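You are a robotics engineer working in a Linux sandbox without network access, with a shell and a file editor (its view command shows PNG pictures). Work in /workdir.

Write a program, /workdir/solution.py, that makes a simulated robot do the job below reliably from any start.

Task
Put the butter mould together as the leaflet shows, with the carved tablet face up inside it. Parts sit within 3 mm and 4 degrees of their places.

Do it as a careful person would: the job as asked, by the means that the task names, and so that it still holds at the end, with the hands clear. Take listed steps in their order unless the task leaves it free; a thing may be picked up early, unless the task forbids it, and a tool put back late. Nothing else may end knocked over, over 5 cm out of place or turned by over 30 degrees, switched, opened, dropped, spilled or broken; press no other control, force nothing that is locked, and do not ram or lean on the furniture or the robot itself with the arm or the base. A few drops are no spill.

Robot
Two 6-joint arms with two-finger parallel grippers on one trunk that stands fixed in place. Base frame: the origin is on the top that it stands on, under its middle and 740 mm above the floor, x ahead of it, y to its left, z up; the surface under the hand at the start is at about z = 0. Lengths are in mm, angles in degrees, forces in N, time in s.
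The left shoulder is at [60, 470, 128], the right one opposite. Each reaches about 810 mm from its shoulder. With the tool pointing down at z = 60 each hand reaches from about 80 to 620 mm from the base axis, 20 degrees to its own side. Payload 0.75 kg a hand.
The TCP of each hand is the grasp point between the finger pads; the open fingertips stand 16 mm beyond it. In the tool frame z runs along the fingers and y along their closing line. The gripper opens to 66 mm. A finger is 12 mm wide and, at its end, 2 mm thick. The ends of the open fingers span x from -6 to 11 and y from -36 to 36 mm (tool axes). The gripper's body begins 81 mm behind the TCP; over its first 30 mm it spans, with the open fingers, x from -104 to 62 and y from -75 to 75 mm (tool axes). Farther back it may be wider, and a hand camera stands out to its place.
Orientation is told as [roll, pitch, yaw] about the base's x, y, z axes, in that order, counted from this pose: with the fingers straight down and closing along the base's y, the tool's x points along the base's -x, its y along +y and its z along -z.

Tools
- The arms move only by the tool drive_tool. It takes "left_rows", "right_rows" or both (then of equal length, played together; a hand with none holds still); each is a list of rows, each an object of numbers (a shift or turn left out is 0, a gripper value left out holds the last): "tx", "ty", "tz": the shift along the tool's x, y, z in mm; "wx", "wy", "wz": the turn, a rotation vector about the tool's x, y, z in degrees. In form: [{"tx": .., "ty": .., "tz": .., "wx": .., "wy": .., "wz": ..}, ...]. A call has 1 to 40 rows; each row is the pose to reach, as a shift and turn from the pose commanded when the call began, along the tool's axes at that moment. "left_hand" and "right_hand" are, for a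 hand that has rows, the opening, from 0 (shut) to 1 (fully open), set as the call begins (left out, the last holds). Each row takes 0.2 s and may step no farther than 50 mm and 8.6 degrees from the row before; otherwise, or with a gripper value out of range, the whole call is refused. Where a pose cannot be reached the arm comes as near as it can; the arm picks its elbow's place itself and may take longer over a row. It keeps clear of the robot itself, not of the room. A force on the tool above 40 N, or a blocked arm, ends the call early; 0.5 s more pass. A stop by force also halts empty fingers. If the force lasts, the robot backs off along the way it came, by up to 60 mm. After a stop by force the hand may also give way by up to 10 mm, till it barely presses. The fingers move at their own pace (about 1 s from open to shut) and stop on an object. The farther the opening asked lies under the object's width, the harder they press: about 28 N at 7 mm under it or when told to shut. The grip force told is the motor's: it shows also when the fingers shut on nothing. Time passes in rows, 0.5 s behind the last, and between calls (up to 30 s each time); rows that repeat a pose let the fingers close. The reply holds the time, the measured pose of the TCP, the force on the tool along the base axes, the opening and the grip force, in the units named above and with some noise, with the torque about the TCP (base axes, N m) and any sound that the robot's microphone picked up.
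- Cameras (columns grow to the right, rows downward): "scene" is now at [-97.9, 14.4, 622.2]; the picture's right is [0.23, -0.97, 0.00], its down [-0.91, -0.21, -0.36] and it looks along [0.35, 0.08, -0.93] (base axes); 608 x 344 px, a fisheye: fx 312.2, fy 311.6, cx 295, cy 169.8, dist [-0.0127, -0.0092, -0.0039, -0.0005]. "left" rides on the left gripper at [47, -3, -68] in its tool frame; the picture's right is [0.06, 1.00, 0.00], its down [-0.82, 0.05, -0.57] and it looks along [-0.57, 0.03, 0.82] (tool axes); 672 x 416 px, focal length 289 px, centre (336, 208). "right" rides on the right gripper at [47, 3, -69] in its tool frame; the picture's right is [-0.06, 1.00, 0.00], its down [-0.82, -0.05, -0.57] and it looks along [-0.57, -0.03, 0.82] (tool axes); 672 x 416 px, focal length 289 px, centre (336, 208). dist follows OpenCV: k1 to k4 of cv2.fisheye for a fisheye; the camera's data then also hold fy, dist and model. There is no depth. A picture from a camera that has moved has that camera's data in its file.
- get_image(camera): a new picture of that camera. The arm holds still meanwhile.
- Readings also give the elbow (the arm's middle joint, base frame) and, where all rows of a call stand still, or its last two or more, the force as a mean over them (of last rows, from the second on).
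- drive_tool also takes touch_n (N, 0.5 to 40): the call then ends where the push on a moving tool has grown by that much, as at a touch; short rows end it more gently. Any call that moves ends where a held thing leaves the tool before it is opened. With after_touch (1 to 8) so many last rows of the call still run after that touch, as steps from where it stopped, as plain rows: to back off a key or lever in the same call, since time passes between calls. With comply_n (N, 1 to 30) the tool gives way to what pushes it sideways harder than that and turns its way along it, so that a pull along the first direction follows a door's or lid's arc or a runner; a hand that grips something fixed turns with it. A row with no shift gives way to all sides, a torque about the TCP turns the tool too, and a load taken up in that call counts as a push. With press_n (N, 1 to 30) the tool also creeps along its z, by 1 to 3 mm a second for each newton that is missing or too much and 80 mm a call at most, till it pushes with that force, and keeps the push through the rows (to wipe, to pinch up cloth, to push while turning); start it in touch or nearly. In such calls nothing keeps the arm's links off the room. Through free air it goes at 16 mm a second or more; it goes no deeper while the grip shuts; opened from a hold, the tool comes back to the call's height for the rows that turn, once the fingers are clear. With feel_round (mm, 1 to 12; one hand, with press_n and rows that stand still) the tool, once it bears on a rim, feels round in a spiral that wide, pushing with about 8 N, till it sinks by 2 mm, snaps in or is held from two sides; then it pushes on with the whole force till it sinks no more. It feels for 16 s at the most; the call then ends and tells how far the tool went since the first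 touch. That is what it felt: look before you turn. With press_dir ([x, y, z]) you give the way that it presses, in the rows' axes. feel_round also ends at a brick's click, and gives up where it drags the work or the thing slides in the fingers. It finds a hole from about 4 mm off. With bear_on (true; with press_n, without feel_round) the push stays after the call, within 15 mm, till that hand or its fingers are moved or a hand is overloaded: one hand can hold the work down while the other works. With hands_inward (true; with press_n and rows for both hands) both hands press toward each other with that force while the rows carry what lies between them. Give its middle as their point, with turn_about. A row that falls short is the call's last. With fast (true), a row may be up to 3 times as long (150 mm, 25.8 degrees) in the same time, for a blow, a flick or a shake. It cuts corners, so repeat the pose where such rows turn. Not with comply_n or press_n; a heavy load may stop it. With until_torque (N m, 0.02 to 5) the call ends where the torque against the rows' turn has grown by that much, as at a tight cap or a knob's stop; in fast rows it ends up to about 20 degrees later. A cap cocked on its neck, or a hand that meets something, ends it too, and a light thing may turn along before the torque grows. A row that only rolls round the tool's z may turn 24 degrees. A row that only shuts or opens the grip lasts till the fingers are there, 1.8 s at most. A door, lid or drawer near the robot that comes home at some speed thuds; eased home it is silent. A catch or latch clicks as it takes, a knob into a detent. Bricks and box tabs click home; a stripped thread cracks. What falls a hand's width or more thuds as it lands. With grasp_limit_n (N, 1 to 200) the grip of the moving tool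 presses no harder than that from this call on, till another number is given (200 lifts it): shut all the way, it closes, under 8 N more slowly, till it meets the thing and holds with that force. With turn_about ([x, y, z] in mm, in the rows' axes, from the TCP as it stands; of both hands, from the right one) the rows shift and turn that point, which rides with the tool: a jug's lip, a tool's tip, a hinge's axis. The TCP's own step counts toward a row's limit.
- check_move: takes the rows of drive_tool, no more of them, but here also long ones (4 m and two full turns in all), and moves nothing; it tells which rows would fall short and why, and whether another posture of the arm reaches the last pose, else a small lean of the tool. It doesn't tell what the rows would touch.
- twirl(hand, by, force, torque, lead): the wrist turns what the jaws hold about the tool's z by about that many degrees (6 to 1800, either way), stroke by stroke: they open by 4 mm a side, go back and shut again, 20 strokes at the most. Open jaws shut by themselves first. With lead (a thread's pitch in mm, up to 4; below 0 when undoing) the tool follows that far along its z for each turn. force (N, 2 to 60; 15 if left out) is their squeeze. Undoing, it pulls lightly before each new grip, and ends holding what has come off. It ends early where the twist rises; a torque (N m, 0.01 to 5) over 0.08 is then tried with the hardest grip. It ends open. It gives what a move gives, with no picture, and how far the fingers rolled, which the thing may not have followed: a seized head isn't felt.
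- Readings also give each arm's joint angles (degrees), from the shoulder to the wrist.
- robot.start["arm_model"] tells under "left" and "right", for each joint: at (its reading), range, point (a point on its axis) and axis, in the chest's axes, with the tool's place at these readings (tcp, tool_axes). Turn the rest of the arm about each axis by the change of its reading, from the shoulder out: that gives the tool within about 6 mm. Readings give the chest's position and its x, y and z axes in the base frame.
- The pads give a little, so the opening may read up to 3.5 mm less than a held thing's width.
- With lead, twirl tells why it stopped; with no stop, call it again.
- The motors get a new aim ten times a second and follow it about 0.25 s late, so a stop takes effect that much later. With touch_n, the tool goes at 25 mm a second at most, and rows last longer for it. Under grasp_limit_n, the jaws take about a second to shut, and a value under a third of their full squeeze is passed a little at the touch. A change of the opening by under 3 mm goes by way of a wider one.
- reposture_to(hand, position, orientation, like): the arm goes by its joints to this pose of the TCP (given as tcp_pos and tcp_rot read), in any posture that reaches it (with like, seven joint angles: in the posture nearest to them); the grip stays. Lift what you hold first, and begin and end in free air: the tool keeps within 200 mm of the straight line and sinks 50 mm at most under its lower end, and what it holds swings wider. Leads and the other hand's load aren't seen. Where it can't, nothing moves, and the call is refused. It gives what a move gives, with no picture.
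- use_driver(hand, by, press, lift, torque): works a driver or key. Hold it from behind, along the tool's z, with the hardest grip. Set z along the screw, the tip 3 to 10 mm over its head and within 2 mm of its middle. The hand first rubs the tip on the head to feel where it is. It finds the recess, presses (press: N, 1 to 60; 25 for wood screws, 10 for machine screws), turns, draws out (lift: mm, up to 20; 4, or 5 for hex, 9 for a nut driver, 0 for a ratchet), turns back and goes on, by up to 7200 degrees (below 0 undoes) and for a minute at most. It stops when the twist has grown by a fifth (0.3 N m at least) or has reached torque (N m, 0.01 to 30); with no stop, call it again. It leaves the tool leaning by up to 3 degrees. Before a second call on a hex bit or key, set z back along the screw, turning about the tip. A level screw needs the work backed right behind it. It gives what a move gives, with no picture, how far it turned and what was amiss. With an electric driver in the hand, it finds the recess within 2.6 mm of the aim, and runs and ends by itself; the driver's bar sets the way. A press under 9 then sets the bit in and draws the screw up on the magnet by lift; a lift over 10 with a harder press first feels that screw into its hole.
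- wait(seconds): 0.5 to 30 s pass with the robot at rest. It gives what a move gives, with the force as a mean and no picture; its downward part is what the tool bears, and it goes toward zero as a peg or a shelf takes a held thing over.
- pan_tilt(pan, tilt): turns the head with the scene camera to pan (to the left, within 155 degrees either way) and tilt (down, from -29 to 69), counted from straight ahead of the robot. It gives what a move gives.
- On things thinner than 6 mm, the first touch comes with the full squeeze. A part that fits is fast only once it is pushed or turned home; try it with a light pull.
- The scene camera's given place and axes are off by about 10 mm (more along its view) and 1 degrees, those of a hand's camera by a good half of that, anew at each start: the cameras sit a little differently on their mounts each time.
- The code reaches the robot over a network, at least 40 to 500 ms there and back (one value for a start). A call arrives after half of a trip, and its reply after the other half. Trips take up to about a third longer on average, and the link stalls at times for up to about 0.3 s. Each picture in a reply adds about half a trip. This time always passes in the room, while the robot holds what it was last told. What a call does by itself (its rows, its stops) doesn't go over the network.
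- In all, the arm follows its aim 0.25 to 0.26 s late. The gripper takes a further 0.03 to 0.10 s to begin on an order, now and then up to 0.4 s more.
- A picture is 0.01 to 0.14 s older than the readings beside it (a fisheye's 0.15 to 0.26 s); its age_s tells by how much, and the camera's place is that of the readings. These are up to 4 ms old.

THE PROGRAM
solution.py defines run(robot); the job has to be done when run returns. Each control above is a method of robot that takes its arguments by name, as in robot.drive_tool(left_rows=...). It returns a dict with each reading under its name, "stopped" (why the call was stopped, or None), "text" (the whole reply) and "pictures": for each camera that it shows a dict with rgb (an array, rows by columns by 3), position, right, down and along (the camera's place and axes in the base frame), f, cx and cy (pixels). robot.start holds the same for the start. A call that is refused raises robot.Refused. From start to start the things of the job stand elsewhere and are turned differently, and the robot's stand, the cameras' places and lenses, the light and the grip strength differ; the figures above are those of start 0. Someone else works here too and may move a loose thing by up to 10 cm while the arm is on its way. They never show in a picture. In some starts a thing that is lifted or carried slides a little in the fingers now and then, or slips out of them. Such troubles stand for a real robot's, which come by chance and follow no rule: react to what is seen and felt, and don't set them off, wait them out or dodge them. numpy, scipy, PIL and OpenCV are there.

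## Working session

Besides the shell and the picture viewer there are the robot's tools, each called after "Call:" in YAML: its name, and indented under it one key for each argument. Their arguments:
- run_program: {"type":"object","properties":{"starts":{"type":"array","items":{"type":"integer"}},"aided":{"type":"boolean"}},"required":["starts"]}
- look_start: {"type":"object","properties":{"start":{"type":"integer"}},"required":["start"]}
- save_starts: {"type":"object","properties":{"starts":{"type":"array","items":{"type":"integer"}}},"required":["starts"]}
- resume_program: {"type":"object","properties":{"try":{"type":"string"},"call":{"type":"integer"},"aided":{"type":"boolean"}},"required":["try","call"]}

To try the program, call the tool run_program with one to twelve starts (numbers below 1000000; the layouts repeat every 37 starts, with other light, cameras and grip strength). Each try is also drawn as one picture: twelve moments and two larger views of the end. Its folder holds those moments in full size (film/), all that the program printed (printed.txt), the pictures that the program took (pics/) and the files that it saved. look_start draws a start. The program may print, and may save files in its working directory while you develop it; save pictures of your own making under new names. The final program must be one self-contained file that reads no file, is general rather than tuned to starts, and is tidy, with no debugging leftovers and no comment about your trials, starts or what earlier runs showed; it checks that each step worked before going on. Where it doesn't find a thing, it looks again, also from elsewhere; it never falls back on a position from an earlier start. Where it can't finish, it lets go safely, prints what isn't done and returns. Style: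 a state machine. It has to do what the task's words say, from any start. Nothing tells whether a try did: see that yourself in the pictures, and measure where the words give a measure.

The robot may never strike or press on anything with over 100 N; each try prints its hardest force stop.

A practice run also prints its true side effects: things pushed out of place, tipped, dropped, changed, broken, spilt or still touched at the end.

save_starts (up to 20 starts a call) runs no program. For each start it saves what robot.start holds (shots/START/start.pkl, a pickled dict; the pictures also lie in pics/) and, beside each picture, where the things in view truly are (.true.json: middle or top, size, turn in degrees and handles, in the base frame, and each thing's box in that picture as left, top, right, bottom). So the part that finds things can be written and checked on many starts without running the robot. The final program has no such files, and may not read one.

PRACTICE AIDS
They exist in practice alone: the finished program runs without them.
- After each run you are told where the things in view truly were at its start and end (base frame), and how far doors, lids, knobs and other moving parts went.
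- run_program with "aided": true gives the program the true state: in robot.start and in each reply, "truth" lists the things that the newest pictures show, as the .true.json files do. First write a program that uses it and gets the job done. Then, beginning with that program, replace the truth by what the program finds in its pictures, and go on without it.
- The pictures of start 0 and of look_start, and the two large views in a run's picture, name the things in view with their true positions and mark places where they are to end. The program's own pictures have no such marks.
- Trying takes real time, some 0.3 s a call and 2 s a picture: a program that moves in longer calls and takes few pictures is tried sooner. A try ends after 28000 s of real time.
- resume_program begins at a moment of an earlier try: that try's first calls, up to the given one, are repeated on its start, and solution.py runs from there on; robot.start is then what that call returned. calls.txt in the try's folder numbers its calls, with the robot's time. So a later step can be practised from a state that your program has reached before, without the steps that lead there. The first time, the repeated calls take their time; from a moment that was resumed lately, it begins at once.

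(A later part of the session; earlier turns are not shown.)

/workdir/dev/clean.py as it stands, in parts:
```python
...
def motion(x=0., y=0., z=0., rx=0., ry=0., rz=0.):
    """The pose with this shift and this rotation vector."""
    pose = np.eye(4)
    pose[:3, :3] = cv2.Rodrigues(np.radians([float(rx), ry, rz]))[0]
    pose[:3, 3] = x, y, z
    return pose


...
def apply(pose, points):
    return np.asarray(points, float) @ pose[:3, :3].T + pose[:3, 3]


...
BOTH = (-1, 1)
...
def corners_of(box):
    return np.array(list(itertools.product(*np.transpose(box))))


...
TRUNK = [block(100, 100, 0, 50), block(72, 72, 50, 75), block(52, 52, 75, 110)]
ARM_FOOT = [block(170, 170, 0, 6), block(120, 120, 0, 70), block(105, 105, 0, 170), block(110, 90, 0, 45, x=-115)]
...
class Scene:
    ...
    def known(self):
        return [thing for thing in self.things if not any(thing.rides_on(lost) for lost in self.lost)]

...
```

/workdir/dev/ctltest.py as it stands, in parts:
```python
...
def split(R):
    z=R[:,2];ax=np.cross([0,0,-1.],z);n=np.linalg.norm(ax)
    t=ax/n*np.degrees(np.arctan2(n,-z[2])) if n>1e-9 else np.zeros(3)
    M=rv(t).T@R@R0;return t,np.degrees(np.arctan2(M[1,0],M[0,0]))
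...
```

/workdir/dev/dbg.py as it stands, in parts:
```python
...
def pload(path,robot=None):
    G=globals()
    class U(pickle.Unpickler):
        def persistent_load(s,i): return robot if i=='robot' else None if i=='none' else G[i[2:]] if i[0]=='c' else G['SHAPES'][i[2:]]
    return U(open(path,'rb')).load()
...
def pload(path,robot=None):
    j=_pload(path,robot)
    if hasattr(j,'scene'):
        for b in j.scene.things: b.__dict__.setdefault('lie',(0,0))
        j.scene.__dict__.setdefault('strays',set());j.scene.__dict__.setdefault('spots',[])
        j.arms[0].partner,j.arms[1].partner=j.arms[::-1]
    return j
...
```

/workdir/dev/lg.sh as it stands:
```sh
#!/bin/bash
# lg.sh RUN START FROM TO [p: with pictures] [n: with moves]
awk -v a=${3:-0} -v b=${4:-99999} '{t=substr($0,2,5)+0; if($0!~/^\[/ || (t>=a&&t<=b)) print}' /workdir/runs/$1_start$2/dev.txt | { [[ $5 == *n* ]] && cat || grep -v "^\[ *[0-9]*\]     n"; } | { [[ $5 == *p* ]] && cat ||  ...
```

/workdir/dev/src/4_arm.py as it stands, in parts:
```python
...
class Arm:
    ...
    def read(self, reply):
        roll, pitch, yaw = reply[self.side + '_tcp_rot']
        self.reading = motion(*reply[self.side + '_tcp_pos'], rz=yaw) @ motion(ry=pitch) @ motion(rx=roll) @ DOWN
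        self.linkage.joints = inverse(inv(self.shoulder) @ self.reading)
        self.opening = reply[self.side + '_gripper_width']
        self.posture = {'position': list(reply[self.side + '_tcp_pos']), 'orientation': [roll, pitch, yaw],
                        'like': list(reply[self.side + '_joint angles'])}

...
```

Call:
run_program:
  starts: [134,147,151,131,118,122,121,135,149,139,150,136]
  aided: true

```text
start 134: the program ran to its end; ended at 448 s after 222 calls; force stops 0; side effects: none; picture: runs/035_start134/film.png
truly, at the start (base frame, mm): butter mould base middle [347.0, -96.0, 14.0], turned -3.0 degrees; carved tablet middle [366.0, -444.0, 9.0], turned -118.0 degrees; grooved side middle [239.0, 194.0, 38.0], turned -99.0 degrees; end board middle [421.0, 218.0, 34.0], turned -100.0 degrees; wooden clamp middle [86.0, -203.0, 23.0], turned -173.0 degrees; grooved side middle [294.0, 185.0, 38.0], turned -99.0 degrees; end board middle [403.0, 124.0, 34.0], turned -100.0 degrees; wooden clamp middle [121.0, -333.0, 23.0], turned 31.0 degrees; butter rammer middle [316.0, -242.0, 32.0], turned 167.0 degrees; end holder middle [412.0, 171.0, 8.0], turned -100.0 degrees; side holder middle [267.0, 190.0, 8.0], turned -99.0 degrees; leaflet middle [614.0, -4.0, 133.0], turned -77.0 degrees
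truly, at the end (base frame, mm): butter mould base middle [204.0, -14.0, 14.0], turned 1.0 degrees; carved tablet middle [204.0, -14.0, 30.0], turned 1.0 degrees; grooved side middle [203.0, 19.0, 51.0], turned -179.0 degrees; end board middle [421.0, 218.0, 34.0], turned -100.0 degrees; wooden clamp middle [86.0, -203.0, 23.0], turned -173.0 degrees; grooved side middle [326.0, 167.0, 19.0], turned -97.0 degrees; end board middle [403.0, 124.0, 34.0], turned -100.0 degrees; wooden clamp middle [121.0, -333.0, 23.0], turned 31.0 degrees; butter rammer middle [316.0, -242.0, 32.0], turned 167.0 degrees
178s CARRY side the side slipped from the fingers
186s DROPPED side from 112: [326, 166, 19] tilt 111 z [0, 38] lost 1
438s CHOOSE side there is no way to lift the side
438s CHOOSE side there is no way to lift the side
438s CHOOSE side there is no way to lift the side
438s CHOOSE side there is no way to lift the side
438s CHOOSE side there is no way to lift the side
438s CHOOSE side there is no way to lift the side
Not in place: side, end, end, clamp, clamp, rammer (there is no way to lift the side).
checks 0 cpu 104 real 757

start 147: the program ran to its end; ended at 901 s after 482 calls; force stops 0; side effects: none; picture: runs/035_start147/film.png
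truly, at the start (base frame, mm): butter mould base middle [184.0, -162.0, 14.0], turned -67.0 degrees; carved tablet middle [186.0, -650.0, 9.0], turned -154.0 degrees; grooved side middle [156.0, 154.0, 38.0], turned -117.0 degrees; end board middle [339.0, 141.0, 34.0], turned -54.0 degrees; wooden clamp middle [469.0, -521.0, 23.0], turned 19.0 degrees; grooved side middle [206.0, 129.0, 38.0], turned -117.0 degrees; end board middle [396.0, 64.0, 34.0], turned -54.0 degrees; wooden clamp middle [183.0, -382.0, 23.0], turned -169.0 degrees; butter rammer middle [324.0, -389.0, 32.0], turned 102.0 degrees
truly, at the end (base frame, mm): butter mould base middle [251.0, -41.0, 14.0], turned -121.0 degrees; carved tablet middle [251.0, -41.0, 30.0], turned 59.0 degrees; grooved side middle [223.0, -24.0, 51.0], turned -121.0 degrees; end board middle [280.0, 4.0, 55.0], turned -31.0 degrees; wooden clamp middle [213.0, -104.0, 76.0], turned 59.0 degrees; grooved side middle [279.0, -58.0, 51.0], turned 59.0 degrees; end board middle [224.0, -88.0, 55.0], turned -31.0 degrees; wooden clamp middle [289.0, 22.0, 76.0], turned 59.0 degrees; butter rammer middle [250.0, -42.0, 97.0], turned -121.0 degrees
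84s GRASP tablet the tablet is not where it was seen
202s CARRY side the side slipped from the fingers
212s DROPPED side from 71: [156, 155, 38] tilt 0 z [6, 70] lost 1
796s CARRY rammer the rammer slipped from the fingers
805s DROPPED rammer from 124: [269, -212, 32] tilt 0 z [0, 64] lost 1
The butter mould is together.
checks 67 cpu 161 real 1623

start 151: the program ran to its end; ended at 914 s after 372 calls; force stops 0; side effects: none; picture: runs/035_start151/film.png
truly, at the start (base frame, mm): butter mould base middle [136.0, -249.0, 14.0], turned 88.0 degrees; carved tablet middle [139.0, 35.0, 9.0], turned 135.0 degrees; grooved side middle [174.0, 230.0, 38.0], turned -74.0 degrees; end board middle [340.0, 238.0, 34.0], turned -55.0 degrees; wooden clamp middle [296.0, -275.0, 23.0], turned 86.0 degrees; grooved side middle [227.0, 246.0, 38.0], turned -74.0 degrees; end board middle [395.0, 159.0, 34.0], turned -55.0 degrees; wooden clamp middle [216.0, -476.0, 23.0], turned 16.0 degrees; butter rammer middle [309.0, -138.0, 32.0], turned -11.0 degrees; end holder middle [368.0, 198.0, 8.0], turned -55.0 degrees; side holder middle [200.0, 238.0, 8.0], turned -74.0 degrees; leaflet middle [598.0, -103.0, 133.0], turned -91.0 degrees
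truly, at the end (base frame, mm): butter mould base middle [339.0, 7.0, 14.0], turned 163.0 degrees; carved tablet middle [340.0, 7.0, 30.0], turned -17.0 degrees; grooved side middle [330.0, -25.0, 51.0], turned -17.0 degrees; end board middle [312.0, 143.0, 5.0], turned -87.0 degrees; wooden clamp middle [296.0, -275.0, 23.0], turned 86.0 degrees; grooved side middle [349.0, 39.0, 51.0], turned 163.0 degrees; end board middle [288.0, 22.0, 55.0], turned -107.0 degrees; wooden clamp middle [216.0, -476.0, 23.0], turned 16.0 degrees; butter rammer middle [309.0, -138.0, 32.0], turned -11.0 degrees; side holder middle [200.0, 241.0, 8.0], turned -74.0 degrees
131s CARRY tablet the tablet slipped from the fingers
143s DROPPED tablet from 59: [254, 13, 36] tilt 0 z [27, 45] lost 1
203s CARRY tablet the tablet slipped from the fingers
559s CARRY end the end slipped from the fingers
569s DROPPED end from 118: [331, 151, 13] tilt 80 z [0, 27] lost 1
886s INSPECT end there is no way to lift the end
900s CHOOSE end there is no way to lift the end
900s CHOOSE end there is no way to lift the end
900s CHOOSE end there is no way to lift the end
900s CHOOSE end there is no way to lift the end
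900s CHOOSE end there is no way to lift the end
Not in place: end, clamp, clamp, rammer (there is no way to lift the end).
checks 11 cpu 150 real 1378

start 131: the program ran to its end; ended at 1021 s after 521 calls; force stops 0; side effects: none; picture: runs/035_start131/film.png
truly, at the start (base frame, mm): butter mould base middle [283.0, 177.0, 14.0], turned 104.0 degrees; carved tablet middle [127.0, 37.0, 9.0], turned 114.0 degrees; grooved side middle [216.0, 420.0, 38.0], turned -88.0 degrees; end board middle [350.0, 509.0, 34.0], turned -94.0 degrees; wooden clamp middle [287.0, -250.0, 23.0], turned 121.0 degrees; grooved side middle [272.0, 422.0, 38.0], turned -88.0 degrees; end board middle [343.0, 413.0, 34.0], turned -94.0 degrees; wooden clamp middle [219.0, -366.0, 23.0], turned 128.0 degrees; butter rammer middle [313.0, -124.0, 32.0], turned 16.0 degrees; end holder middle [346.0, 461.0, 8.0], turned -94.0 degrees; leaflet middle [532.0, 195.0, 133.0], turned -88.0 degrees; side holder middle [244.0, 421.0, 8.0], turned -88.0 degrees
truly, at the end (base frame, mm): butter mould base middle [272.0, 42.0, 14.0], turned 119.0 degrees; carved tablet middle [272.0, 42.0, 30.0], turned 119.0 degrees; grooved side middle [301.0, 57.0, 51.0], turned 119.0 degrees; end board middle [298.0, -6.0, 55.0], turned -151.0 degrees; wooden clamp middle [308.0, -23.0, 76.0], turned 119.0 degrees; grooved side middle [243.0, 25.0, 51.0], turned -61.0 degrees; end board middle [246.0, 89.0, 55.0], turned -151.0 degrees; wooden clamp middle [237.0, 106.0, 76.0], turned 119.0 degrees; butter rammer middle [272.0, 42.0, 97.0], turned -61.0 degrees; end holder middle [346.0, 461.0, 8.0], turned -94.0 degrees; side holder middle [242.0, 421.0, 8.0],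 turned -88.0 degrees
350s CARRY end the end slipped from the fingers
360s DROPPED end from 117: [376, 311, 5] tilt 90 z [0, 10] lost 1
677s CARRY clamp the clamp slipped from the fingers
691s DROPPED clamp from 156: [207, 90, 85] tilt 42 z [57, 113] lost 1
The butter mould is together.
checks 28 cpu 167 real 1722

start 118: the program ran to its end; ended at 522 s after 255 calls; force stops 0; side effects: none; picture: runs/035_start118/film.png
truly, at the start (base frame, mm): butter mould base middle [226.0, -44.0, 14.0], turned -145.0 degrees; carved tablet middle [225.0, -429.0, 9.0], turned -91.0 degrees; grooved side middle [151.0, 226.0, 38.0], turned -87.0 degrees; end board middle [402.0, 296.0, 34.0], turned -89.0 degrees; wooden clamp middle [376.0, -499.0, 23.0], turned -28.0 degrees; grooved side middle [207.0, 229.0, 38.0], turned -87.0 degrees; end board middle [405.0, 200.0, 34.0], turned -89.0 degrees; wooden clamp middle [319.0, -241.0, 23.0], turned 99.0 degrees; butter rammer middle [457.0, -302.0, 32.0], turned -99.0 degrees; side holder middle [179.0, 228.0, 8.0], turned -87.0 degrees; end holder middle [404.0, 248.0, 8.0], turned -89.0 degrees; leaflet middle [591.0, 10.0, 133.0], turned -96.0 degrees
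truly, at the end (base frame, mm): butter mould base middle [226.0, -44.0, 14.0], turned -146.0 degrees; carved tablet middle [226.0, -44.0, 30.0], turned 34.0 degrees; grooved side middle [237.0, 84.0, 7.0], turned 25.0 degrees; end board middle [402.0, 296.0, 34.0], turned -89.0 degrees; wooden clamp middle [376.0, -499.0, 23.0], turned -28.0 degrees; grooved side middle [207.0, -16.0, 51.0], turned -146.0 degrees; end board middle [405.0, 200.0, 34.0], turned -89.0 degrees; wooden clamp middle [319.0, -241.0, 23.0], turned 99.0 degrees; butter rammer middle [457.0, -302.0, 32.0], turned -99.0 degrees; end holder middle [404.0, 248.0, 8.0], turned -89.0 degrees; side holder middle [179.0, 229.0, 8.0], turned -87.0 degrees
54s GRASP tablet the tablet is not where it was seen
258s CARRY side the side slipped from the fingers
268s DROPPED side from 134: [220, 82, 7] tilt 90 z [0, 14] lost 1
510s CHOOSE side there is no way to lift the side
510s CHOOSE side there is no way to lift the side
510s CHOOSE side there is no way to lift the side
510s CHOOSE side there is no way to lift the side
510s CHOOSE side there is no way to lift the side
Not in place: side, end, end, clamp, clamp, rammer (there is no way to lift the side).
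checks 44 cpu 106 real 845

start 122: the program ran to its end; ended at 806 s after 426 calls; force stops 0; side effects: none; picture: runs/035_start122/film.png
truly, at the start (base frame, mm): butter mould base middle [309.0, -63.0, 14.0], turned -131.0 degrees; carved tablet middle [218.0, -399.0, 9.0], turned -141.0 degrees; grooved side middle [63.0, 184.0, 38.0], turned -52.0 degrees; end board middle [323.0, 314.0, 34.0], turned -119.0 degrees; wooden clamp middle [371.0, -296.0, 23.0], turned -25.0 degrees; grooved side middle [107.0, 219.0, 38.0], turned -52.0 degrees; end board middle [276.0, 230.0, 34.0], turned -119.0 degrees; wooden clamp middle [388.0, -465.0, 23.0], turned 121.0 degrees; butter rammer middle [-2.0, -137.0, 32.0], turned 122.0 degrees; end holder middle [299.0, 272.0, 8.0], turned -119.0 degrees; leaflet middle [576.0, -126.0, 133.0], turned -87.0 degrees; side holder middle [85.0, 201.0, 8.0], turned -52.0 degrees
truly, at the end (base frame, mm): butter mould base middle [217.0, -5.0, 14.0], turned -150.0 degrees; carved tablet middle [216.0, -5.0, 30.0], turned -150.0 degrees; grooved side middle [233.0, -34.0, 51.0], turned 30.0 degrees; end board middle [169.0, -32.0, 55.0], turned 120.0 degrees; wooden clamp middle [152.0, -42.0, 76.0], turned 30.0 degrees; grooved side middle [200.0, 24.0, 51.0], turned -150.0 degrees; end board middle [263.0, 22.0, 55.0], turned -60.0 degrees; wooden clamp middle [281.0, 32.0, 76.0], turned -150.0 degrees; butter rammer middle [217.0, -4.0, 97.0], turned 30.0 degrees; end holder middle [298.0, 272.0, 8.0], turned -119.0 degrees
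92s CARRY tablet the tablet slipped from the fingers
100s DROPPED tablet from 62: [221, -368, 9] tilt 0 z [0, 18] lost 1
546s CARRY clamp the clamp slipped from the fingers
555s DROPPED clamp from 120: [307, -174, 7] tilt 90 z [0, 14] lost 1
The butter mould is together.
checks 27 cpu 110 real 1370

start 121: the program ran to its end; ended at 890 s after 475 calls; force stops 0; side effects: none; picture: runs/035_start121/film.png
truly, at the start (base frame, mm): butter mould base middle [337.0, 46.0, 14.0], turned 178.0 degrees; carved tablet middle [158.0, -320.0, 9.0], turned 144.0 degrees; grooved side middle [166.0, 332.0, 38.0], turned -104.0 degrees; end board middle [465.0, 385.0, 34.0], turned -94.0 degrees; wooden clamp middle [186.0, -148.0, 23.0], turned -55.0 degrees; grooved side middle [220.0, 318.0, 38.0], turned -104.0 degrees; end board middle [457.0, 289.0, 34.0], turned -94.0 degrees; wooden clamp middle [395.0, -241.0, 23.0], turned 85.0 degrees; butter rammer middle [356.0, -135.0, 32.0], turned 142.0 degrees; end holder middle [461.0, 337.0, 8.0], turned -94.0 degrees; side holder middle [193.0, 325.0, 8.0], turned -104.0 degrees; leaflet middle [615.0, 85.0, 133.0], turned -92.0 degrees
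truly, at the end (base frame, mm): butter mould base middle [210.0, 10.0, 14.0], turned -180.0 degrees; carved tablet middle [209.0, 10.0, 30.0], turned -180.0 degrees; grooved side middle [209.0, -23.0, 51.0], turned 0.0 degrees; end board middle [264.0, 9.0, 55.0], turned -90.0 degrees; wooden clamp middle [283.0, 10.0, 76.0], turned 0.0 degrees; grooved side middle [209.0, 43.0, 51.0], turned -180.0 degrees; end board middle [156.0, 9.0, 55.0], turned -90.0 degrees; wooden clamp middle [136.0, 10.0, 76.0], turned 0.0 degrees; butter rammer middle [211.0, 10.0, 97.0], turned 180.0 degrees; side holder middle [193.0, 325.0, 8.0], turned -104.0 degrees; end holder middle [458.0, 338.0, 8.0], turned -94.0 degrees
353s CHECK end the side does not sit right
424s CARRY end the end slipped from the fingers
433s DROPPED end from 120: [364, 198, 28] tilt 0 z [0, 56] lost 1
547s CARRY clamp the clamp slipped from the fingers
556s DROPPED clamp from 116: [166, -77, 37] tilt 17 z [-1, 74] lost 1
The butter mould is together.
checks 60 cpu 149 real 1510

start 135: the program ran to its end; ended at 981 s after 520 calls; force stops 0; side effects: none; picture: runs/035_start135/film.png
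truly, at the start (base frame, mm): butter mould base middle [315.0, 29.0, 14.0], turned -61.0 degrees; carved tablet middle [148.0, -219.0, 9.0], turned -52.0 degrees; grooved side middle [187.0, 285.0, 38.0], turned -57.0 degrees; end board middle [364.0, 414.0, 34.0], turned -85.0 degrees; wooden clamp middle [230.0, -426.0, 23.0], turned 48.0 degrees; grooved side middle [234.0, 316.0, 38.0], turned -57.0 degrees; end board middle [372.0, 318.0, 34.0], turned -85.0 degrees; wooden clamp middle [441.0, -352.0, 23.0], turned -158.0 degrees; butter rammer middle [367.0, -160.0, 32.0], turned 175.0 degrees; leaflet middle [564.0, 127.0, 133.0], turned -94.0 degrees; side holder middle [210.0, 300.0, 8.0], turned -57.0 degrees; end holder middle [368.0, 366.0, 8.0], turned -85.0 degrees
truly, at the end (base frame, mm): butter mould base middle [218.0, 8.0, 14.0], turned -46.0 degrees; grooved side middle [242.0, 31.0, 51.0], turned 134.0 degrees; wooden clamp middle [167.0, 61.0, 76.0], turned -46.0 degrees; grooved side middle [195.0, -15.0, 51.0], turned -46.0 degrees; end board middle [181.0, 46.0, 55.0], turned -136.0 degrees; wooden clamp middle [270.0, -45.0, 76.0], turned -46.0 degrees; butter rammer middle [218.0, 8.0, 97.0], turned 134.0 degrees; end holder middle [367.0, 366.0, 8.0], turned -85.0 degrees; side holder middle [210.0, 301.0, 8.0], turned -57.0 degrees
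156s CARRY side the side slipped from the fingers
164s DROPPED side from 74: [219, 223, 23] tilt 90 z [16, 30] lost 1
667s CARRY clamp the clamp slipped from the fingers
675s DROPPED clamp from 51: [228, -431, 23] tilt 0 z [0, 46] lost 1
The butter mould is together.
checks 56 cpu 157 real 1671

start 149: the program ran to its end; ended at 1151 s after 557 calls; force stops 0; side effects: none; picture: runs/035_start149/film.png
truly, at the start (base frame, mm): butter mould base middle [214.0, 55.0, 14.0], turned -51.0 degrees; carved tablet middle [307.0, -358.0, 9.0], turned -112.0 degrees; grooved side middle [155.0, 311.0, 38.0], turned -95.0 degrees; end board middle [310.0, 417.0, 34.0], turned -79.0 degrees; wooden clamp middle [177.0, -126.0, 23.0], turned -88.0 degrees; grooved side middle [211.0, 306.0, 38.0], turned -95.0 degrees; end board middle [329.0, 323.0, 34.0], turned -79.0 degrees; wooden clamp middle [269.0, -173.0, 23.0], turned -104.0 degrees; butter rammer middle [187.0, -300.0, 32.0], turned -81.0 degrees; end holder middle [319.0, 370.0, 8.0], turned -79.0 degrees; side holder middle [183.0, 309.0, 8.0], turned -95.0 degrees; leaflet middle [523.0, -6.0, 133.0], turned -98.0 degrees
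truly, at the end (base frame, mm): butter mould base middle [219.0, 10.0, 14.0], turned -30.0 degrees; grooved side middle [236.0, 39.0, 51.0], turned 150.0 degrees; wooden clamp middle [283.0, -27.0, 76.0], turned -30.0 degrees; grooved side middle [203.0, -19.0, 51.0], turned -30.0 degrees; end board middle [172.0, 37.0, 55.0], turned -120.0 degrees; wooden clamp middle [155.0, 47.0, 76.0], turned -30.0 degrees; butter rammer middle [220.0, 11.0, 97.0], turned -30.0 degrees; end holder middle [319.0, 370.0, 8.0], turned -79.0 degrees; side holder middle [182.0, 310.0, 8.0], turned -95.0 degrees
184s CARRY side the side slipped from the fingers
193s DROPPED side from 112: [155, 312, 38] tilt 0 z [6, 70] lost 1
376s CARRY side the side slipped from the fingers
787s CARRY clamp the clamp slipped from the fingers
797s DROPPED clamp from 137: [88, -129, 7] tilt 90 z [0, 14] lost 1
866s GRASP clamp the fingers did not get round the clamp
The butter mould is together.
checks 38 cpu 160 real 1878

start 139: the program ran to its end; ended at 405 s after 211 calls; force stops 0; side effects: none; picture: runs/035_start139/film.png
truly, at the start (base frame, mm): butter mould base middle [367.0, 16.0, 14.0], turned 147.0 degrees; carved tablet middle [221.0, -207.0, 9.0], turned 90.0 degrees; grooved side middle [183.0, 327.0, 38.0], turned -125.0 degrees; end board middle [426.0, 387.0, 34.0], turned -57.0 degrees; wooden clamp middle [148.0, -38.0, 23.0], turned -42.0 degrees; grooved side middle [229.0, 296.0, 38.0], turned -125.0 degrees; end board middle [479.0, 307.0, 34.0], turned -57.0 degrees; wooden clamp middle [236.0, -304.0, 23.0], turned 67.0 degrees; butter rammer middle [380.0, -231.0, 32.0], turned 83.0 degrees; end holder middle [452.0, 347.0, 8.0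], turned -57.0 degrees; side holder middle [206.0, 312.0, 8.0], turned -125.0 degrees; leaflet middle [624.0, -50.0, 133.0], turned -85.0 degrees
truly, at the end (base frame, mm): butter mould base middle [283.0, 30.0, 14.0], turned 90.0 degrees; carved tablet middle [284.0, 31.0, 30.0], turned 90.0 degrees; grooved side middle [250.0, 30.0, 51.0], turned -90.0 degrees; end board middle [426.0, 387.0, 34.0], turned -57.0 degrees; wooden clamp middle [148.0, -38.0, 23.0], turned -42.0 degrees; grooved side middle [97.0, 85.0, 32.0], turned -91.0 degrees; end board middle [479.0, 307.0, 34.0], turned -57.0 degrees; wooden clamp middle [236.0, -304.0, 23.0], turned 67.0 degrees; butter rammer middle [380.0, -231.0, 32.0], turned 83.0 degrees; end holder middle [452.0, 347.0, 8.0], turned -57.0 degrees; side holder middle [206.0, 312.0, 8.0], turned -125.0 degrees
211s CARRY side the side slipped from the fingers
219s DROPPED side from 113: [260, 162, 21] tilt 60 z [-1, 43] lost 1
264s GRASP side the fingers did not get round the side
391s INSPECT side there is no way to lift the side
402s CHOOSE side there is no way to lift the side
402s CHOOSE side there is no way to lift the side
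402s CHOOSE side there is no way to lift the side
402s CHOOSE side there is no way to lift the side
Not in place: side, end, end, clamp, clamp, rammer (there is no way to lift the side).
checks 6 cpu 70 real 687

start 150: the program ran to its end; ended at 874 s after 458 calls; force stops 0; side effects: none; picture: runs/035_start150/film.png
truly, at the start (base frame, mm): butter mould base middle [294.0, 122.0, 14.0], turned 110.0 degrees; carved tablet middle [208.0, -68.0, 9.0], turned -32.0 degrees; grooved side middle [233.0, 386.0, 38.0], turned -77.0 degrees; end board middle [439.0, 357.0, 34.0], turned -95.0 degrees; wooden clamp middle [107.0, -180.0, 23.0], turned 161.0 degrees; grooved side middle [288.0, 399.0, 38.0], turned -77.0 degrees; end board middle [431.0, 261.0, 34.0], turned -95.0 degrees; wooden clamp middle [231.0, -239.0, 23.0], turned 14.0 degrees; butter rammer middle [401.0, -56.0, 32.0], turned -3.0 degrees; end holder middle [435.0, 309.0, 8.0], turned -95.0 degrees; side holder middle [260.0, 392.0, 8.0], turned -77.0 degrees; leaflet middle [616.0, 196.0, 133.0], turned -82.0 degrees
truly, at the end (base frame, mm): butter mould base middle [222.0, 56.0, 14.0], turned 150.0 degrees; grooved side middle [238.0, 85.0, 51.0], turned 150.0 degrees; end board middle [269.0, 29.0, 55.0], turned -120.0 degrees; wooden clamp middle [285.0, 19.0, 76.0], turned 150.0 degrees; grooved side middle [205.0, 28.0, 51.0], turned -30.0 degrees; end board middle [175.0, 84.0, 55.0], turned -120.0 degrees; wooden clamp middle [158.0, 94.0, 76.0], turned -30.0 degrees; butter rammer middle [221.0, 56.0, 97.0], turned -30.0 degrees; side holder middle [260.0, 393.0, 8.0], turned -77.0 degrees; end holder middle [434.0, 309.0, 8.0], turned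 -94.0 degrees
150s CARRY side the side slipped from the fingers
158s DROPPED side from 112: [233, 386, 38] tilt 0 z [6, 70] lost 1
429s CARRY end the end slipped from the fingers
437s DROPPED end from 118: [397, 120, 5] tilt 90 z [0, 10] lost 1
The butter mould is together.
checks 37 cpu 141 real 1533

start 136: the program ran to its end; ended at 1004 s after 467 calls; force stops 0; side effects: none; picture: runs/035_start136/film.png
truly, at the start (base frame, mm): butter mould base middle [243.0, -59.0, 14.0], turned 72.0 degrees; carved tablet middle [179.0, -312.0, 9.0], turned 168.0 degrees; grooved side middle [149.0, 207.0, 38.0], turned -81.0 degrees; end board middle [451.0, 164.0, 34.0], turned -95.0 degrees; wooden clamp middle [251.0, -383.0, 23.0], turned -105.0 degrees; grooved side middle [204.0, 216.0, 38.0], turned -81.0 degrees; end board middle [443.0, 68.0, 34.0], turned -95.0 degrees; wooden clamp middle [327.0, -457.0, 23.0], turned 66.0 degrees; butter rammer middle [407.0, -300.0, 32.0], turned 83.0 degrees; end holder middle [447.0, 116.0, 8.0], turned -95.0 degrees; side holder middle [176.0, 212.0, 8.0], turned -81.0 degrees; leaflet middle [629.0, -147.0, 133.0], turned -81.0 degrees
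truly, at the end (base frame, mm): butter mould base middle [199.0, -19.0, 14.0], turned 1.0 degrees; carved tablet middle [199.0, -19.0, 30.0], turned -180.0 degrees; grooved side middle [199.0, -52.0, 51.0], turned 1.0 degrees; end board middle [144.0, -19.0, 55.0], turned -89.0 degrees; wooden clamp middle [273.0, -18.0, 76.0], turned -179.0 degrees; grooved side middle [198.0, 14.0, 51.0], turned -179.0 degrees; end board middle [253.0, -18.0, 55.0], turned -89.0 degrees; wooden clamp middle [125.0, -20.0, 76.0], turned -179.0 degrees; butter rammer middle [197.0, -18.0, 97.0], turned -179.0 degrees
112s CARRY tablet the tablet slipped from the fingers
121s DROPPED tablet from 61: [178, -211, 9] tilt 0 z [0, 18] lost 1
571s CARRY clamp the clamp slipped from the fingers
579s DROPPED clamp from 117: [286, -284, 7] tilt 90 z [0, 14] lost 1
688s GRASP clamp the clamp is not where it was seen
The butter mould is together.
checks 15 cpu 134 real 1715
```

```bash
cd /workdir; cp -r dev/src dev/src_035; for s in 118 134 151 139; do echo == $s; W=175 dev/lg.sh 035 $s 180 1000 | awk '/DROPPED (side|end)/{f=1} f' | grep  "DROP\|PLACE\|plan\|RECOVER\|DRAG" | grep -v "no way" | head -19; done
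```

```text
== 118
[ 268] DROPPED side from 134: [220.0, 82.0, 7.0] tilt 90 z [0.0, 14.0] lost 1
[ 296] PLACE side True merits [0.7 0.87 0.66 0.55] centre [223. 84. 7.] up [ 0. -1. 0.] (-90, 0) true ([220.0, 82.0, 7.0], 90)
[ 309] plan left side cost 23.1 grasp [ -0. -23. 29. 69. 69. -69.] at [236. 54. 7.] seat [210. 39. 7. -88. -19. 19.]
[ 315] PLACE side True merits [0.89 0.67 0.42 0.64] centre [222. 83. 7.] up [ 0. -1. 0.] (-90, 0) true ([220.0, 82.0, 7.0], 90)
[ 315] plan left side cost 23.2 grasp [ 0. -23. 29. 69. 69. -69.] at [235. 53. 7.] seat [209. 38. 7. -88. -19. 19.]
[ 315] DRAG call 177 left side w 65.9
[ 357] PLACE side True merits [0.38 0.54 0.96 0.67] centre [217. 76. 7.] up [ 0. -1. 0.] (-90, 0) true ([213.0, 75.0, 7.0], 90)
[ 368] plan left side cost 24.0 grasp [ -0. -23. 29. 69. 69. -69.] at [229. 47. 7.] seat [255. 62. 7. -88. -19. 19.]
[ 374] PLACE side True merits [0.89 0.67 0.42 0.68] centre [215. 76. 7.] up [ 0. -1. 0.] (-90, 0) true ([213.0, 75.0, 7.0], 90)
[ 374] plan left side cost 23.9 grasp [ 0. -23. 29. 69. 69. -69.] at [229. 46. 7.] seat [255. 61. 7. -88. -19. 19.]
[ 374] DRAG call 200 left side w 66.0
[ 416] PLACE side False merits [0.24 0.28 0.29 0.22] centre [241. 91. 7.] up [ 0. -1. -0.] (90, 0) true ([229.0, 81.0, 7.0], 90)
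[ 434] PLACE side True merits [0.53 0.35 0.63 0.9 ] centre [232. 78. 7.] up [ 0. -1. 0.] (-90, 0) true ([229.0, 81.0, 7.0], 90)
[ 446] plan left side cost 23.3 grasp [ -0. -23. 34. 57. 57. -76.] at [243. 52. 7.] seat [269. 67. 7. -89. -19. 19.]
[ 453] PLACE side True merits [0.91 0.69 0.41 0.58] centre [230. 81. 7.] up [ 0. -1. 0.] (-90, 0) true ([229.0, 81.0, 7.0], 90)
[ 453] plan left side cost 23.3 grasp [ -0. -23. 34. 57. 57. -76.] at [244. 52. 7.] seat [270. 67. 7. -89. -19. 19.]
[ 453] DRAG call 230 left side w 66.0
[ 497] PLACE side True merits [0.95 0.76 0.57 0.63] centre [241. 85. 7.] up [ 0. -1. 0.] (-90, 0) true ([237.0, 84.0, 7.0], 90)
[ 510] plan left side cost 23.3 grasp [ -0. -23. 34. 57. 57. -76.] at [252. 55. 7.] seat [270. 67. 7. -89. -19. 19.]
== 134
[ 186] DROPPED side from 112: [326.0, 166.0, 19.0] tilt 111 z [0.0, 38.0] lost 1
[ 196] PLACE side True merits [0.39 0.62 0.92 0.55] centre [322. 166. 21.] up [-0.03 -0.93 -0.38] (-90, 0) true ([326.0, 166.0, 19.0], 111)
[ 206] plan left side cost 1.3 grasp [ 19. -0. 52. 0. -0. 180.] at [238. 195. 6.] seat [ 0. 33. 19. 0. 0. 180.]
[ 210] plan left side cost 1.3 grasp [ 19. -0. 52. 0. -0. 180.] at [237. 195. 6.] seat [ 0. 33. 19. 0. 0. 180.]
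[ 281] plan left side cost 22.4 grasp [ -0. -23. 26. 84. -85. 57.] at [294. 171. 31.] seat [315. 192. 31. -79. 91. -62.]
[ 288] PLACE side True merits [0.96 0.59 0.42 0.62] centre [324. 167. 19.] up [-0.01 -0.93 -0.36] (-90, 0) true ([325.0, 167.0, 19.0], 111)
[ 288] plan left side cost 22.5 grasp [ -0. -23. 26. 84. -84. 57.] at [294. 170. 31.] seat [315. 192. 31. -79. 91. -62.]
[ 288] DRAG call 150 left side w 66.0
[ 324] PLACE side True merits [0.61 0.94 0.63 0.45] centre [325. 168. 19.] up [-0.02 -0.93 -0.38] (-90, 0) true ([326.0, 167.0, 19.0], 111)
[ 334] plan left side cost 22.6 grasp [ -0. -23. 26. 84. -85. 58.] at [294. 171. 30.] seat [316. 192. 30. -79. 91. -62.]
[ 340] PLACE side True merits [0.95 0.57 0.43 0.62] centre [324. 167. 19.] up [-0.01 -0.93 -0.36] (-90, 0) true ([326.0, 167.0, 19.0], 111)
[ 340] plan left side cost 22.3 grasp [ -0. -23. 26. 84. -84. 58.] at [294. 171. 31.] seat [316. 192. 31. -79. 91. -62.]
[ 340] DRAG call 173 left side w 65.8
[ 376] PLACE side True merits [0.62 0.46 0.6 0.89] centre [324. 170. 19.] up [-0.02 -0.93 -0.38] (-90, 0) true ([325.0, 167.0, 19.0], 111)
[ 385] plan left side cost 23.3 grasp [ -0. -23. 26. 84. -84. 58.] at [295. 171. 30.] seat [316. 193. 30. -79. 91. -62.]
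[ 392] PLACE side True merits [0.96 0.57 0.42 0.6 ] centre [324. 168. 19.] up [-0.01 -0.93 -0.36] (-90, 0) true ([325.0, 167.0, 19.0], 111)
[ 392] plan left side cost 22.3 grasp [ -0. -23. 26. 84. -84. 58.] at [294. 171. 31.] seat [315. 193. 31. -79. 91. -62.]
[ 392] DRAG call 196 left side w 66.1
[ 428] PLACE side True merits [0.45 0.63 0.92 0.61] centre [324. 167. 19.] up [-0.02 -0.93 -0.37] (-90, 0) true ([326.0, 167.0, 19.0], 111)
== 151
[ 569] DROPPED end from 118: [331.0, 151.0, 13.0] tilt 80 z [0.0, 27.0] lost 1
[ 583] PLACE end False merits [0.4 0.38 0.23 0.23] centre [309. 122. 144.] up [-0.01 0.01 1. ] (90, 0) true ([331.0, 151.0, 13.0], 80)
[ 598] PLACE end True merits [0.91 0.89 0.57 0.53] centre [329. 154. 14.] up [0.11 0.98 0.17] (90, 0) true ([331.0, 151.0, 13.0], 80)
[ 609] plan left end cost 1.5 grasp [ 2. 0. 44. 0. -8. 0.] at [392. 162. 5.] seat [54. 0. 27. 0. 0. 90.]
[ 613] plan left end cost 1.2 grasp [ 2. 0. 44. 0. -8. 0.] at [393. 162. 5.] seat [54. 0. 27. 0. 0. 90.]
[ 684] plan left end cost 20.6 grasp [ 0. 21. 31. 10. 116. 130.] at [301. 154. 10.] seat [301. 124. 10. 71. 59. 77.]
[ 695] PLACE end True merits [0.89 0.85 0.66 0.66] centre [329. 153. 13.] up [0.15 0.98 0.12] (90, 0) true ([331.0, 151.0, 13.0], 80)
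[ 695] plan left end cost 21.4 grasp [ 0. 21. 31. 9. 113. 133.] at [300. 153. 7.] seat [300. 123. 7. 68. 57. 78.]
[ 695] DRAG call 293 left end w 66.2
[ 743] PLACE end True merits [0.51 0.49 0.73 0.73] centre [329. 148. 5.] up [ 0. -1. 0.] (-90, 0) true ([328.0, 146.0, 5.0], 90)
[ 757] plan left end cost 24.5 grasp [ 3. -21. 28. 90. -0. -0.] at [298. 146. 5.] seat [313. 120. 5. -71. 67. -67.]
[ 763] PLACE end True merits [0.91 0.88 0.62 0.61] centre [325. 147. 5.] up [ 0. -1. 0.] (-90, 0) true ([328.0, 146.0, 5.0], 90)
[ 763] plan left end cost 24.1 grasp [ 3. -21. 28. 90. -0. -0.] at [298. 145. 5.] seat [313. 119. 5. -71. 67. -67.]
[ 763] DRAG call 316 left end w 65.8
[ 808] PLACE end True merits [0.91 0.88 0.6 0.6 ] centre [334. 131. 5.] up [0. 1. 0.] (90, 0) true ([337.0, 130.0, 5.0], 90)
[ 819] plan left end cost 20.8 grasp [ 2. 21. 26. -85. 35. 35.] at [363. 134. 5.] seat [341. 155. 5. 71. -67. -67.]
[ 826] PLACE end True merits [0.85 0.86 0.62 0.61] centre [335. 132. 5.] up [ 0. -1. 0.] (-90, 0) true ([337.0, 130.0, 5.0], 90)
[ 826] plan left end cost 20.9 grasp [ -2. -21. 26. 42. 101. -101.] at [363. 133. 5.] seat [337. 148. 5. -68. -72. 72.]
[ 826] DRAG call 339 left end w 65.6
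== 139
[ 219] DROPPED side from 113: [260.0, 162.0, 21.0] tilt 60 z [-1.0, 43.0] lost 1
[ 229] PLACE side True merits [0.66 0.47 0.73 0.93] centre [263. 159. 22.] up [ 0.01 -0.86 0.51] (-90, 0) true ([260.0, 162.0, 21.0], 60)
[ 240] plan left side cost 5.5 grasp [ -28. -12. 32. 0. -127. 127.] at [263. 187. 5.] seat [ 160. -77. 152. 0. 69. -166.]
[ 244] PLACE side True merits [0.94 0.64 0.45 0.65] centre [263. 159. 21.] up [-0. -0.87 0.49] (-90, 0) true ([260.0, 162.0, 21.0], 60)
[ 244] plan left side cost 5.3 grasp [ -28. -12. 32. 0. -127. 127.] at [263. 186. 5.] seat [ 160. -77. 152. 0. 69. -166.]
[ 264] RECOVER call 141 left side w 65.9 Trouble('the fingers did not get round the side')
[ 282] PLACE side True merits [0.74 0.95 0.59 0.55] centre [265. 153. 23.] up [-0.01 -0.84 0.55] (-90, 0) true ([261.0, 158.0, 23.0], 56)
[ 292] plan left side cost 4.3 grasp [ -28. -12. 32. 0. -127. 127.] at [264. 181. 6.] seat [ 160. -77. 152. 0. 69. -166.]
[ 296] PLACE side True merits [0.94 0.64 0.44 0.67] centre [264. 154. 23.] up [-0. -0.83 0.55] (-90, 0) true ([261.0, 158.0, 23.0], 56)
[ 296] plan left side cost 4.4 grasp [ -28. -12. 32. 0. -127. 127.] at [264. 180. 5.] seat [ 160. -77. 152. 0. 69. -166.]
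[ 386] plan left side cost 2.6 grasp [-19. 0. 52. 0. 8. 0.] at [100. 81. 0.] seat [ 0. 33. 19. 0. 0. 180.]
[ 391] PLACE side True merits [0.95 0.82 0.73 0.96] centre [100. 81. 32.] up [ 0. 0. -1.] (180, 0) true ([97.0, 85.0, 32.0], 0)
[ 402] plan left side cost 2.6 grasp [-19. 0. 52. 0. 8. 0.] at [99. 81. 64.] seat [ 0. 33. 19. 0. 0. 180.]
```

```bash
cd /workdir; cat dev/env.py | head -30; ls runs/035_start118/st | grep drag; ls runs/035_start134/st | grep drag;ls runs/035_start151/st | grep drag; ls runs/031_start111/st | grep drag; cat > dev/top.py <<'E'
def top(job,part,extra=(),size=420,scale=.8):
    c=apply(part.pose(),part.shape.bounds.mean(0));im=np.full((size,size,3),255,np.uint8)
    def px(p):return np.rint(np.c_[size/2-(p[:,1]-c[1])*scale,size/2-(p[:,0]-c[0])*scale]).astype(np.int32)
    def dr(pose,boxes,col):
        for b in boxes:cv2.polylines(im,[cv2.convexHull(px(apply(pose,corners_of(b))))],True,col,1)
    for t in job.scene.known():dr(t.pose(),t.shape.hulls,(255,0,0) if t is part else (0,0,0))
    dr(np.eye(4),TRUNK,(120,120,120))
    for s in BOTH:dr(motion(60,470*s),ARM_FOOT,(120,120,120))
    if job.scene.leaflet not in job.scene.lost:dr(job.scene.leaflet.pose(),[[[0,-215,0],[190,215,1]]],(0,160,0))
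    for pose,boxes,col in extra:dr(pose,boxes,col)
    return im
class R:
    class Refused(Exception):pass
    def check_move(s,**kw):return {'text':''}
def job_at(run,state,k=0):
    f=sorted(glob.glob(f'/workdir/runs/{run}/st/*_{state}.pkl'),key=lambda p:int(p.split('/')[-1].split('_')[0]))[k]
    j=pload(f,R())
    for a in j.arms:a.leeways={}
    return j
E
python3 - <<'E'
exec(open('/workdir/dev/env.py').read());exec(open('/workdir/dev/top.py').read())
ims=[]
for r,k in(('035_start118',0),('035_start134',0),('035_start151',1),('031_start111',0)):
    j=job_at(r,'drag',k);p=j.plan.part;ims.append(top(j,p,[(j.plan.seat,p.shape.hulls,(0,0,255))]))
cv2.imwrite('/workdir/pics/a.png',np.vstack([np.hstack(ims[:2]),np.hstack(ims[2:])])[...,::-1])
E
```

```text
import glob as _g
for _f in sorted(_g.glob('/workdir/dev/src/[1-9]_*.py')): exec(open(_f).read())
exec(open('/workdir/dev/dbg.py').read())
def gam(rgb,g=.6): return (255*(rgb/255.)**g).astype(np.uint8)
def loadpic(run,n):
    d=glob.glob(f'/workdir/runs/{run}')[0]
    cam,bodies,needed,kw,m=pload(f'{d}/ov/{n:03d}.pkl');rgb=cv2.imread(f'{d}/ov/{n:03d}.png')[...,::-1].copy()
    mask=np.unpackbits(m)[:rgb.shape[0]*rgb.shape[1]].reshape(rgb.shape[:2])>0
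    return cam,bodies,needed,kw,Picture(rgb,mask),rgb
177_drag.pkl
200_drag.pkl
230_drag.pkl
150_drag.pkl
173_drag.pkl
196_drag.pkl
293_drag.pkl
316_drag.pkl
339_drag.pkl
134_drag.pkl
165_drag.pkl
225_drag.pkl
```

View /workdir/pics/a.png

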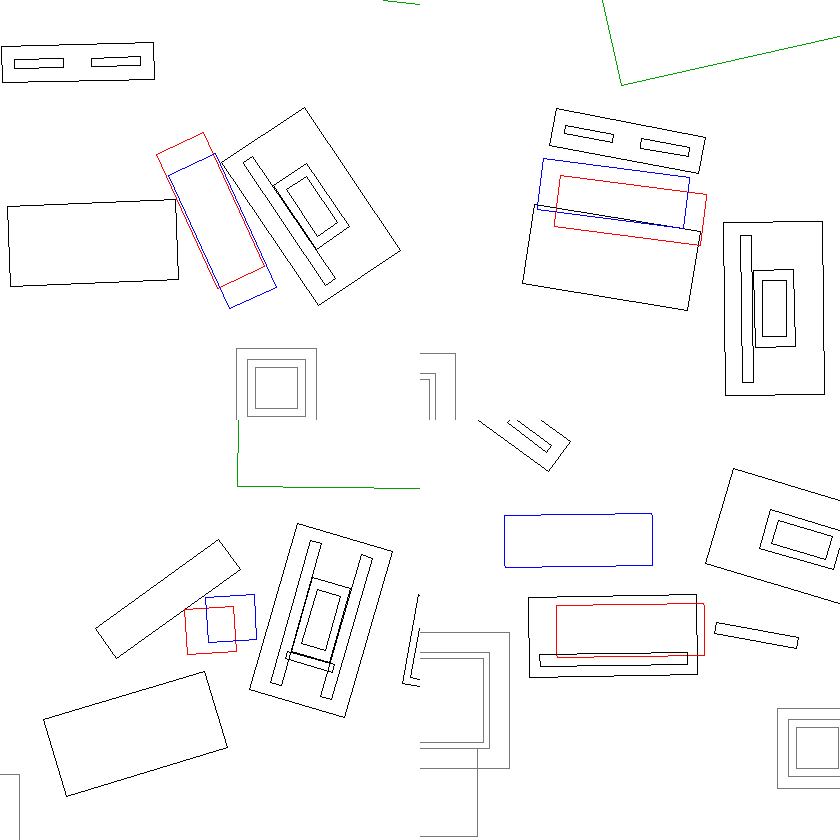

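```bash
cd /workdir; python3 - <<'E'
import glob,re,numpy as np
for f in sorted(glob.glob('runs/0[23][0-9]_*/dev.txt')):
    L=open(f).read().split('\n')
    for i,l in enumerate(L):
        if '] DRAG ' in l:
            pl=[x for x in L[:i] if ' plan ' in x][-1];pre=[x for x in L[:i] if 'PLACE' in x and 'true' in x];post=[x for x in L[i:] if 'PLACE' in x and 'true' in x]
            if not pre or not post:continue
            n=lambda s:np.array(re.findall(r'-?\d+\.?\d*',s),float)
            a=n(pl.split(' at ')[1]);t0=n(pre[-1].split('true')[1]);t1=n(post[0].split('true')[1])
            if len(t0)==4 and len(t1)==4:print(f[5:17],l.split()[-3],'asked',a[3:5]-a[:2],'got',t1[:2]-t0[:2],'z',t0[2],'tilt',t0[3],t1[3])
E
```

```text
031_start108 side asked [-30.   0.] got [-21.  -2.] z 7.0 tilt 90.0 90.0
031_start108 clamp asked [-87. -23.] got [-47.  -9.] z 22.0 tilt 90.0 90.0
031_start111 side asked [113.  65.] got [0. 0.] z 30.0 tilt 72.0 72.0
031_start111 side asked [112.  65.] got [0. 0.] z 30.0 tilt 72.0 72.0
031_start111 side asked [126.  33.] got [0. 0.] z 30.0 tilt 72.0 73.0
031_start113 side asked [ 86. -23.] got [ 58. -20.] z 7.0 tilt 90.0 90.0
031_start113 side asked [ 58. -15.] got [ 35. -12.] z 7.0 tilt 90.0 90.0
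031_start115 end asked [60.  0.] got [-3.  0.] z 91.0 tilt 49.0 64.0
031_start115 end asked [30.  0.] got [ 2. -1.] z 90.0 tilt 64.0 56.0
031_start115 end asked [60.  0.] got [-5.  0.] z 90.0 tilt 56.0 89.0
031_start119 clamp asked [-52. -30.] got [-52. -28.] z 7.0 tilt 90.0 90.0
035_start118 side asked [-26. -15.] got [-7. -7.] z 7.0 tilt 90.0 90.0
035_start118 side asked [26. 15.] got [16.  6.] z 7.0 tilt 90.0 90.0
035_start118 side asked [26. 15.] got [8. 3.] z 7.0 tilt 90.0 90.0
035_start131 end asked [-30. -52.] got [-24. -52.] z 5.0 tilt 90.0 90.0
035_start134 side asked [21. 22.] got [1. 0.] z 19.0 tilt 111.0 111.0
035_start134 side asked [22. 21.] got [-1.  0.] z 19.0 tilt 111.0 111.0
035_start134 side asked [21. 22.] got [1. 0.] z 19.0 tilt 111.0 111.0
035_start151 end asked [  0. -30.] got [-3. -5.] z 13.0 tilt 80.0 90.0
035_start151 end asked [ 15. -26.] got [  9. -16.] z 5.0 tilt 90.0 90.0
035_start151 end asked [-26.  15.] got [-25.  13.] z 5.0 tilt 90.0 90.0
```

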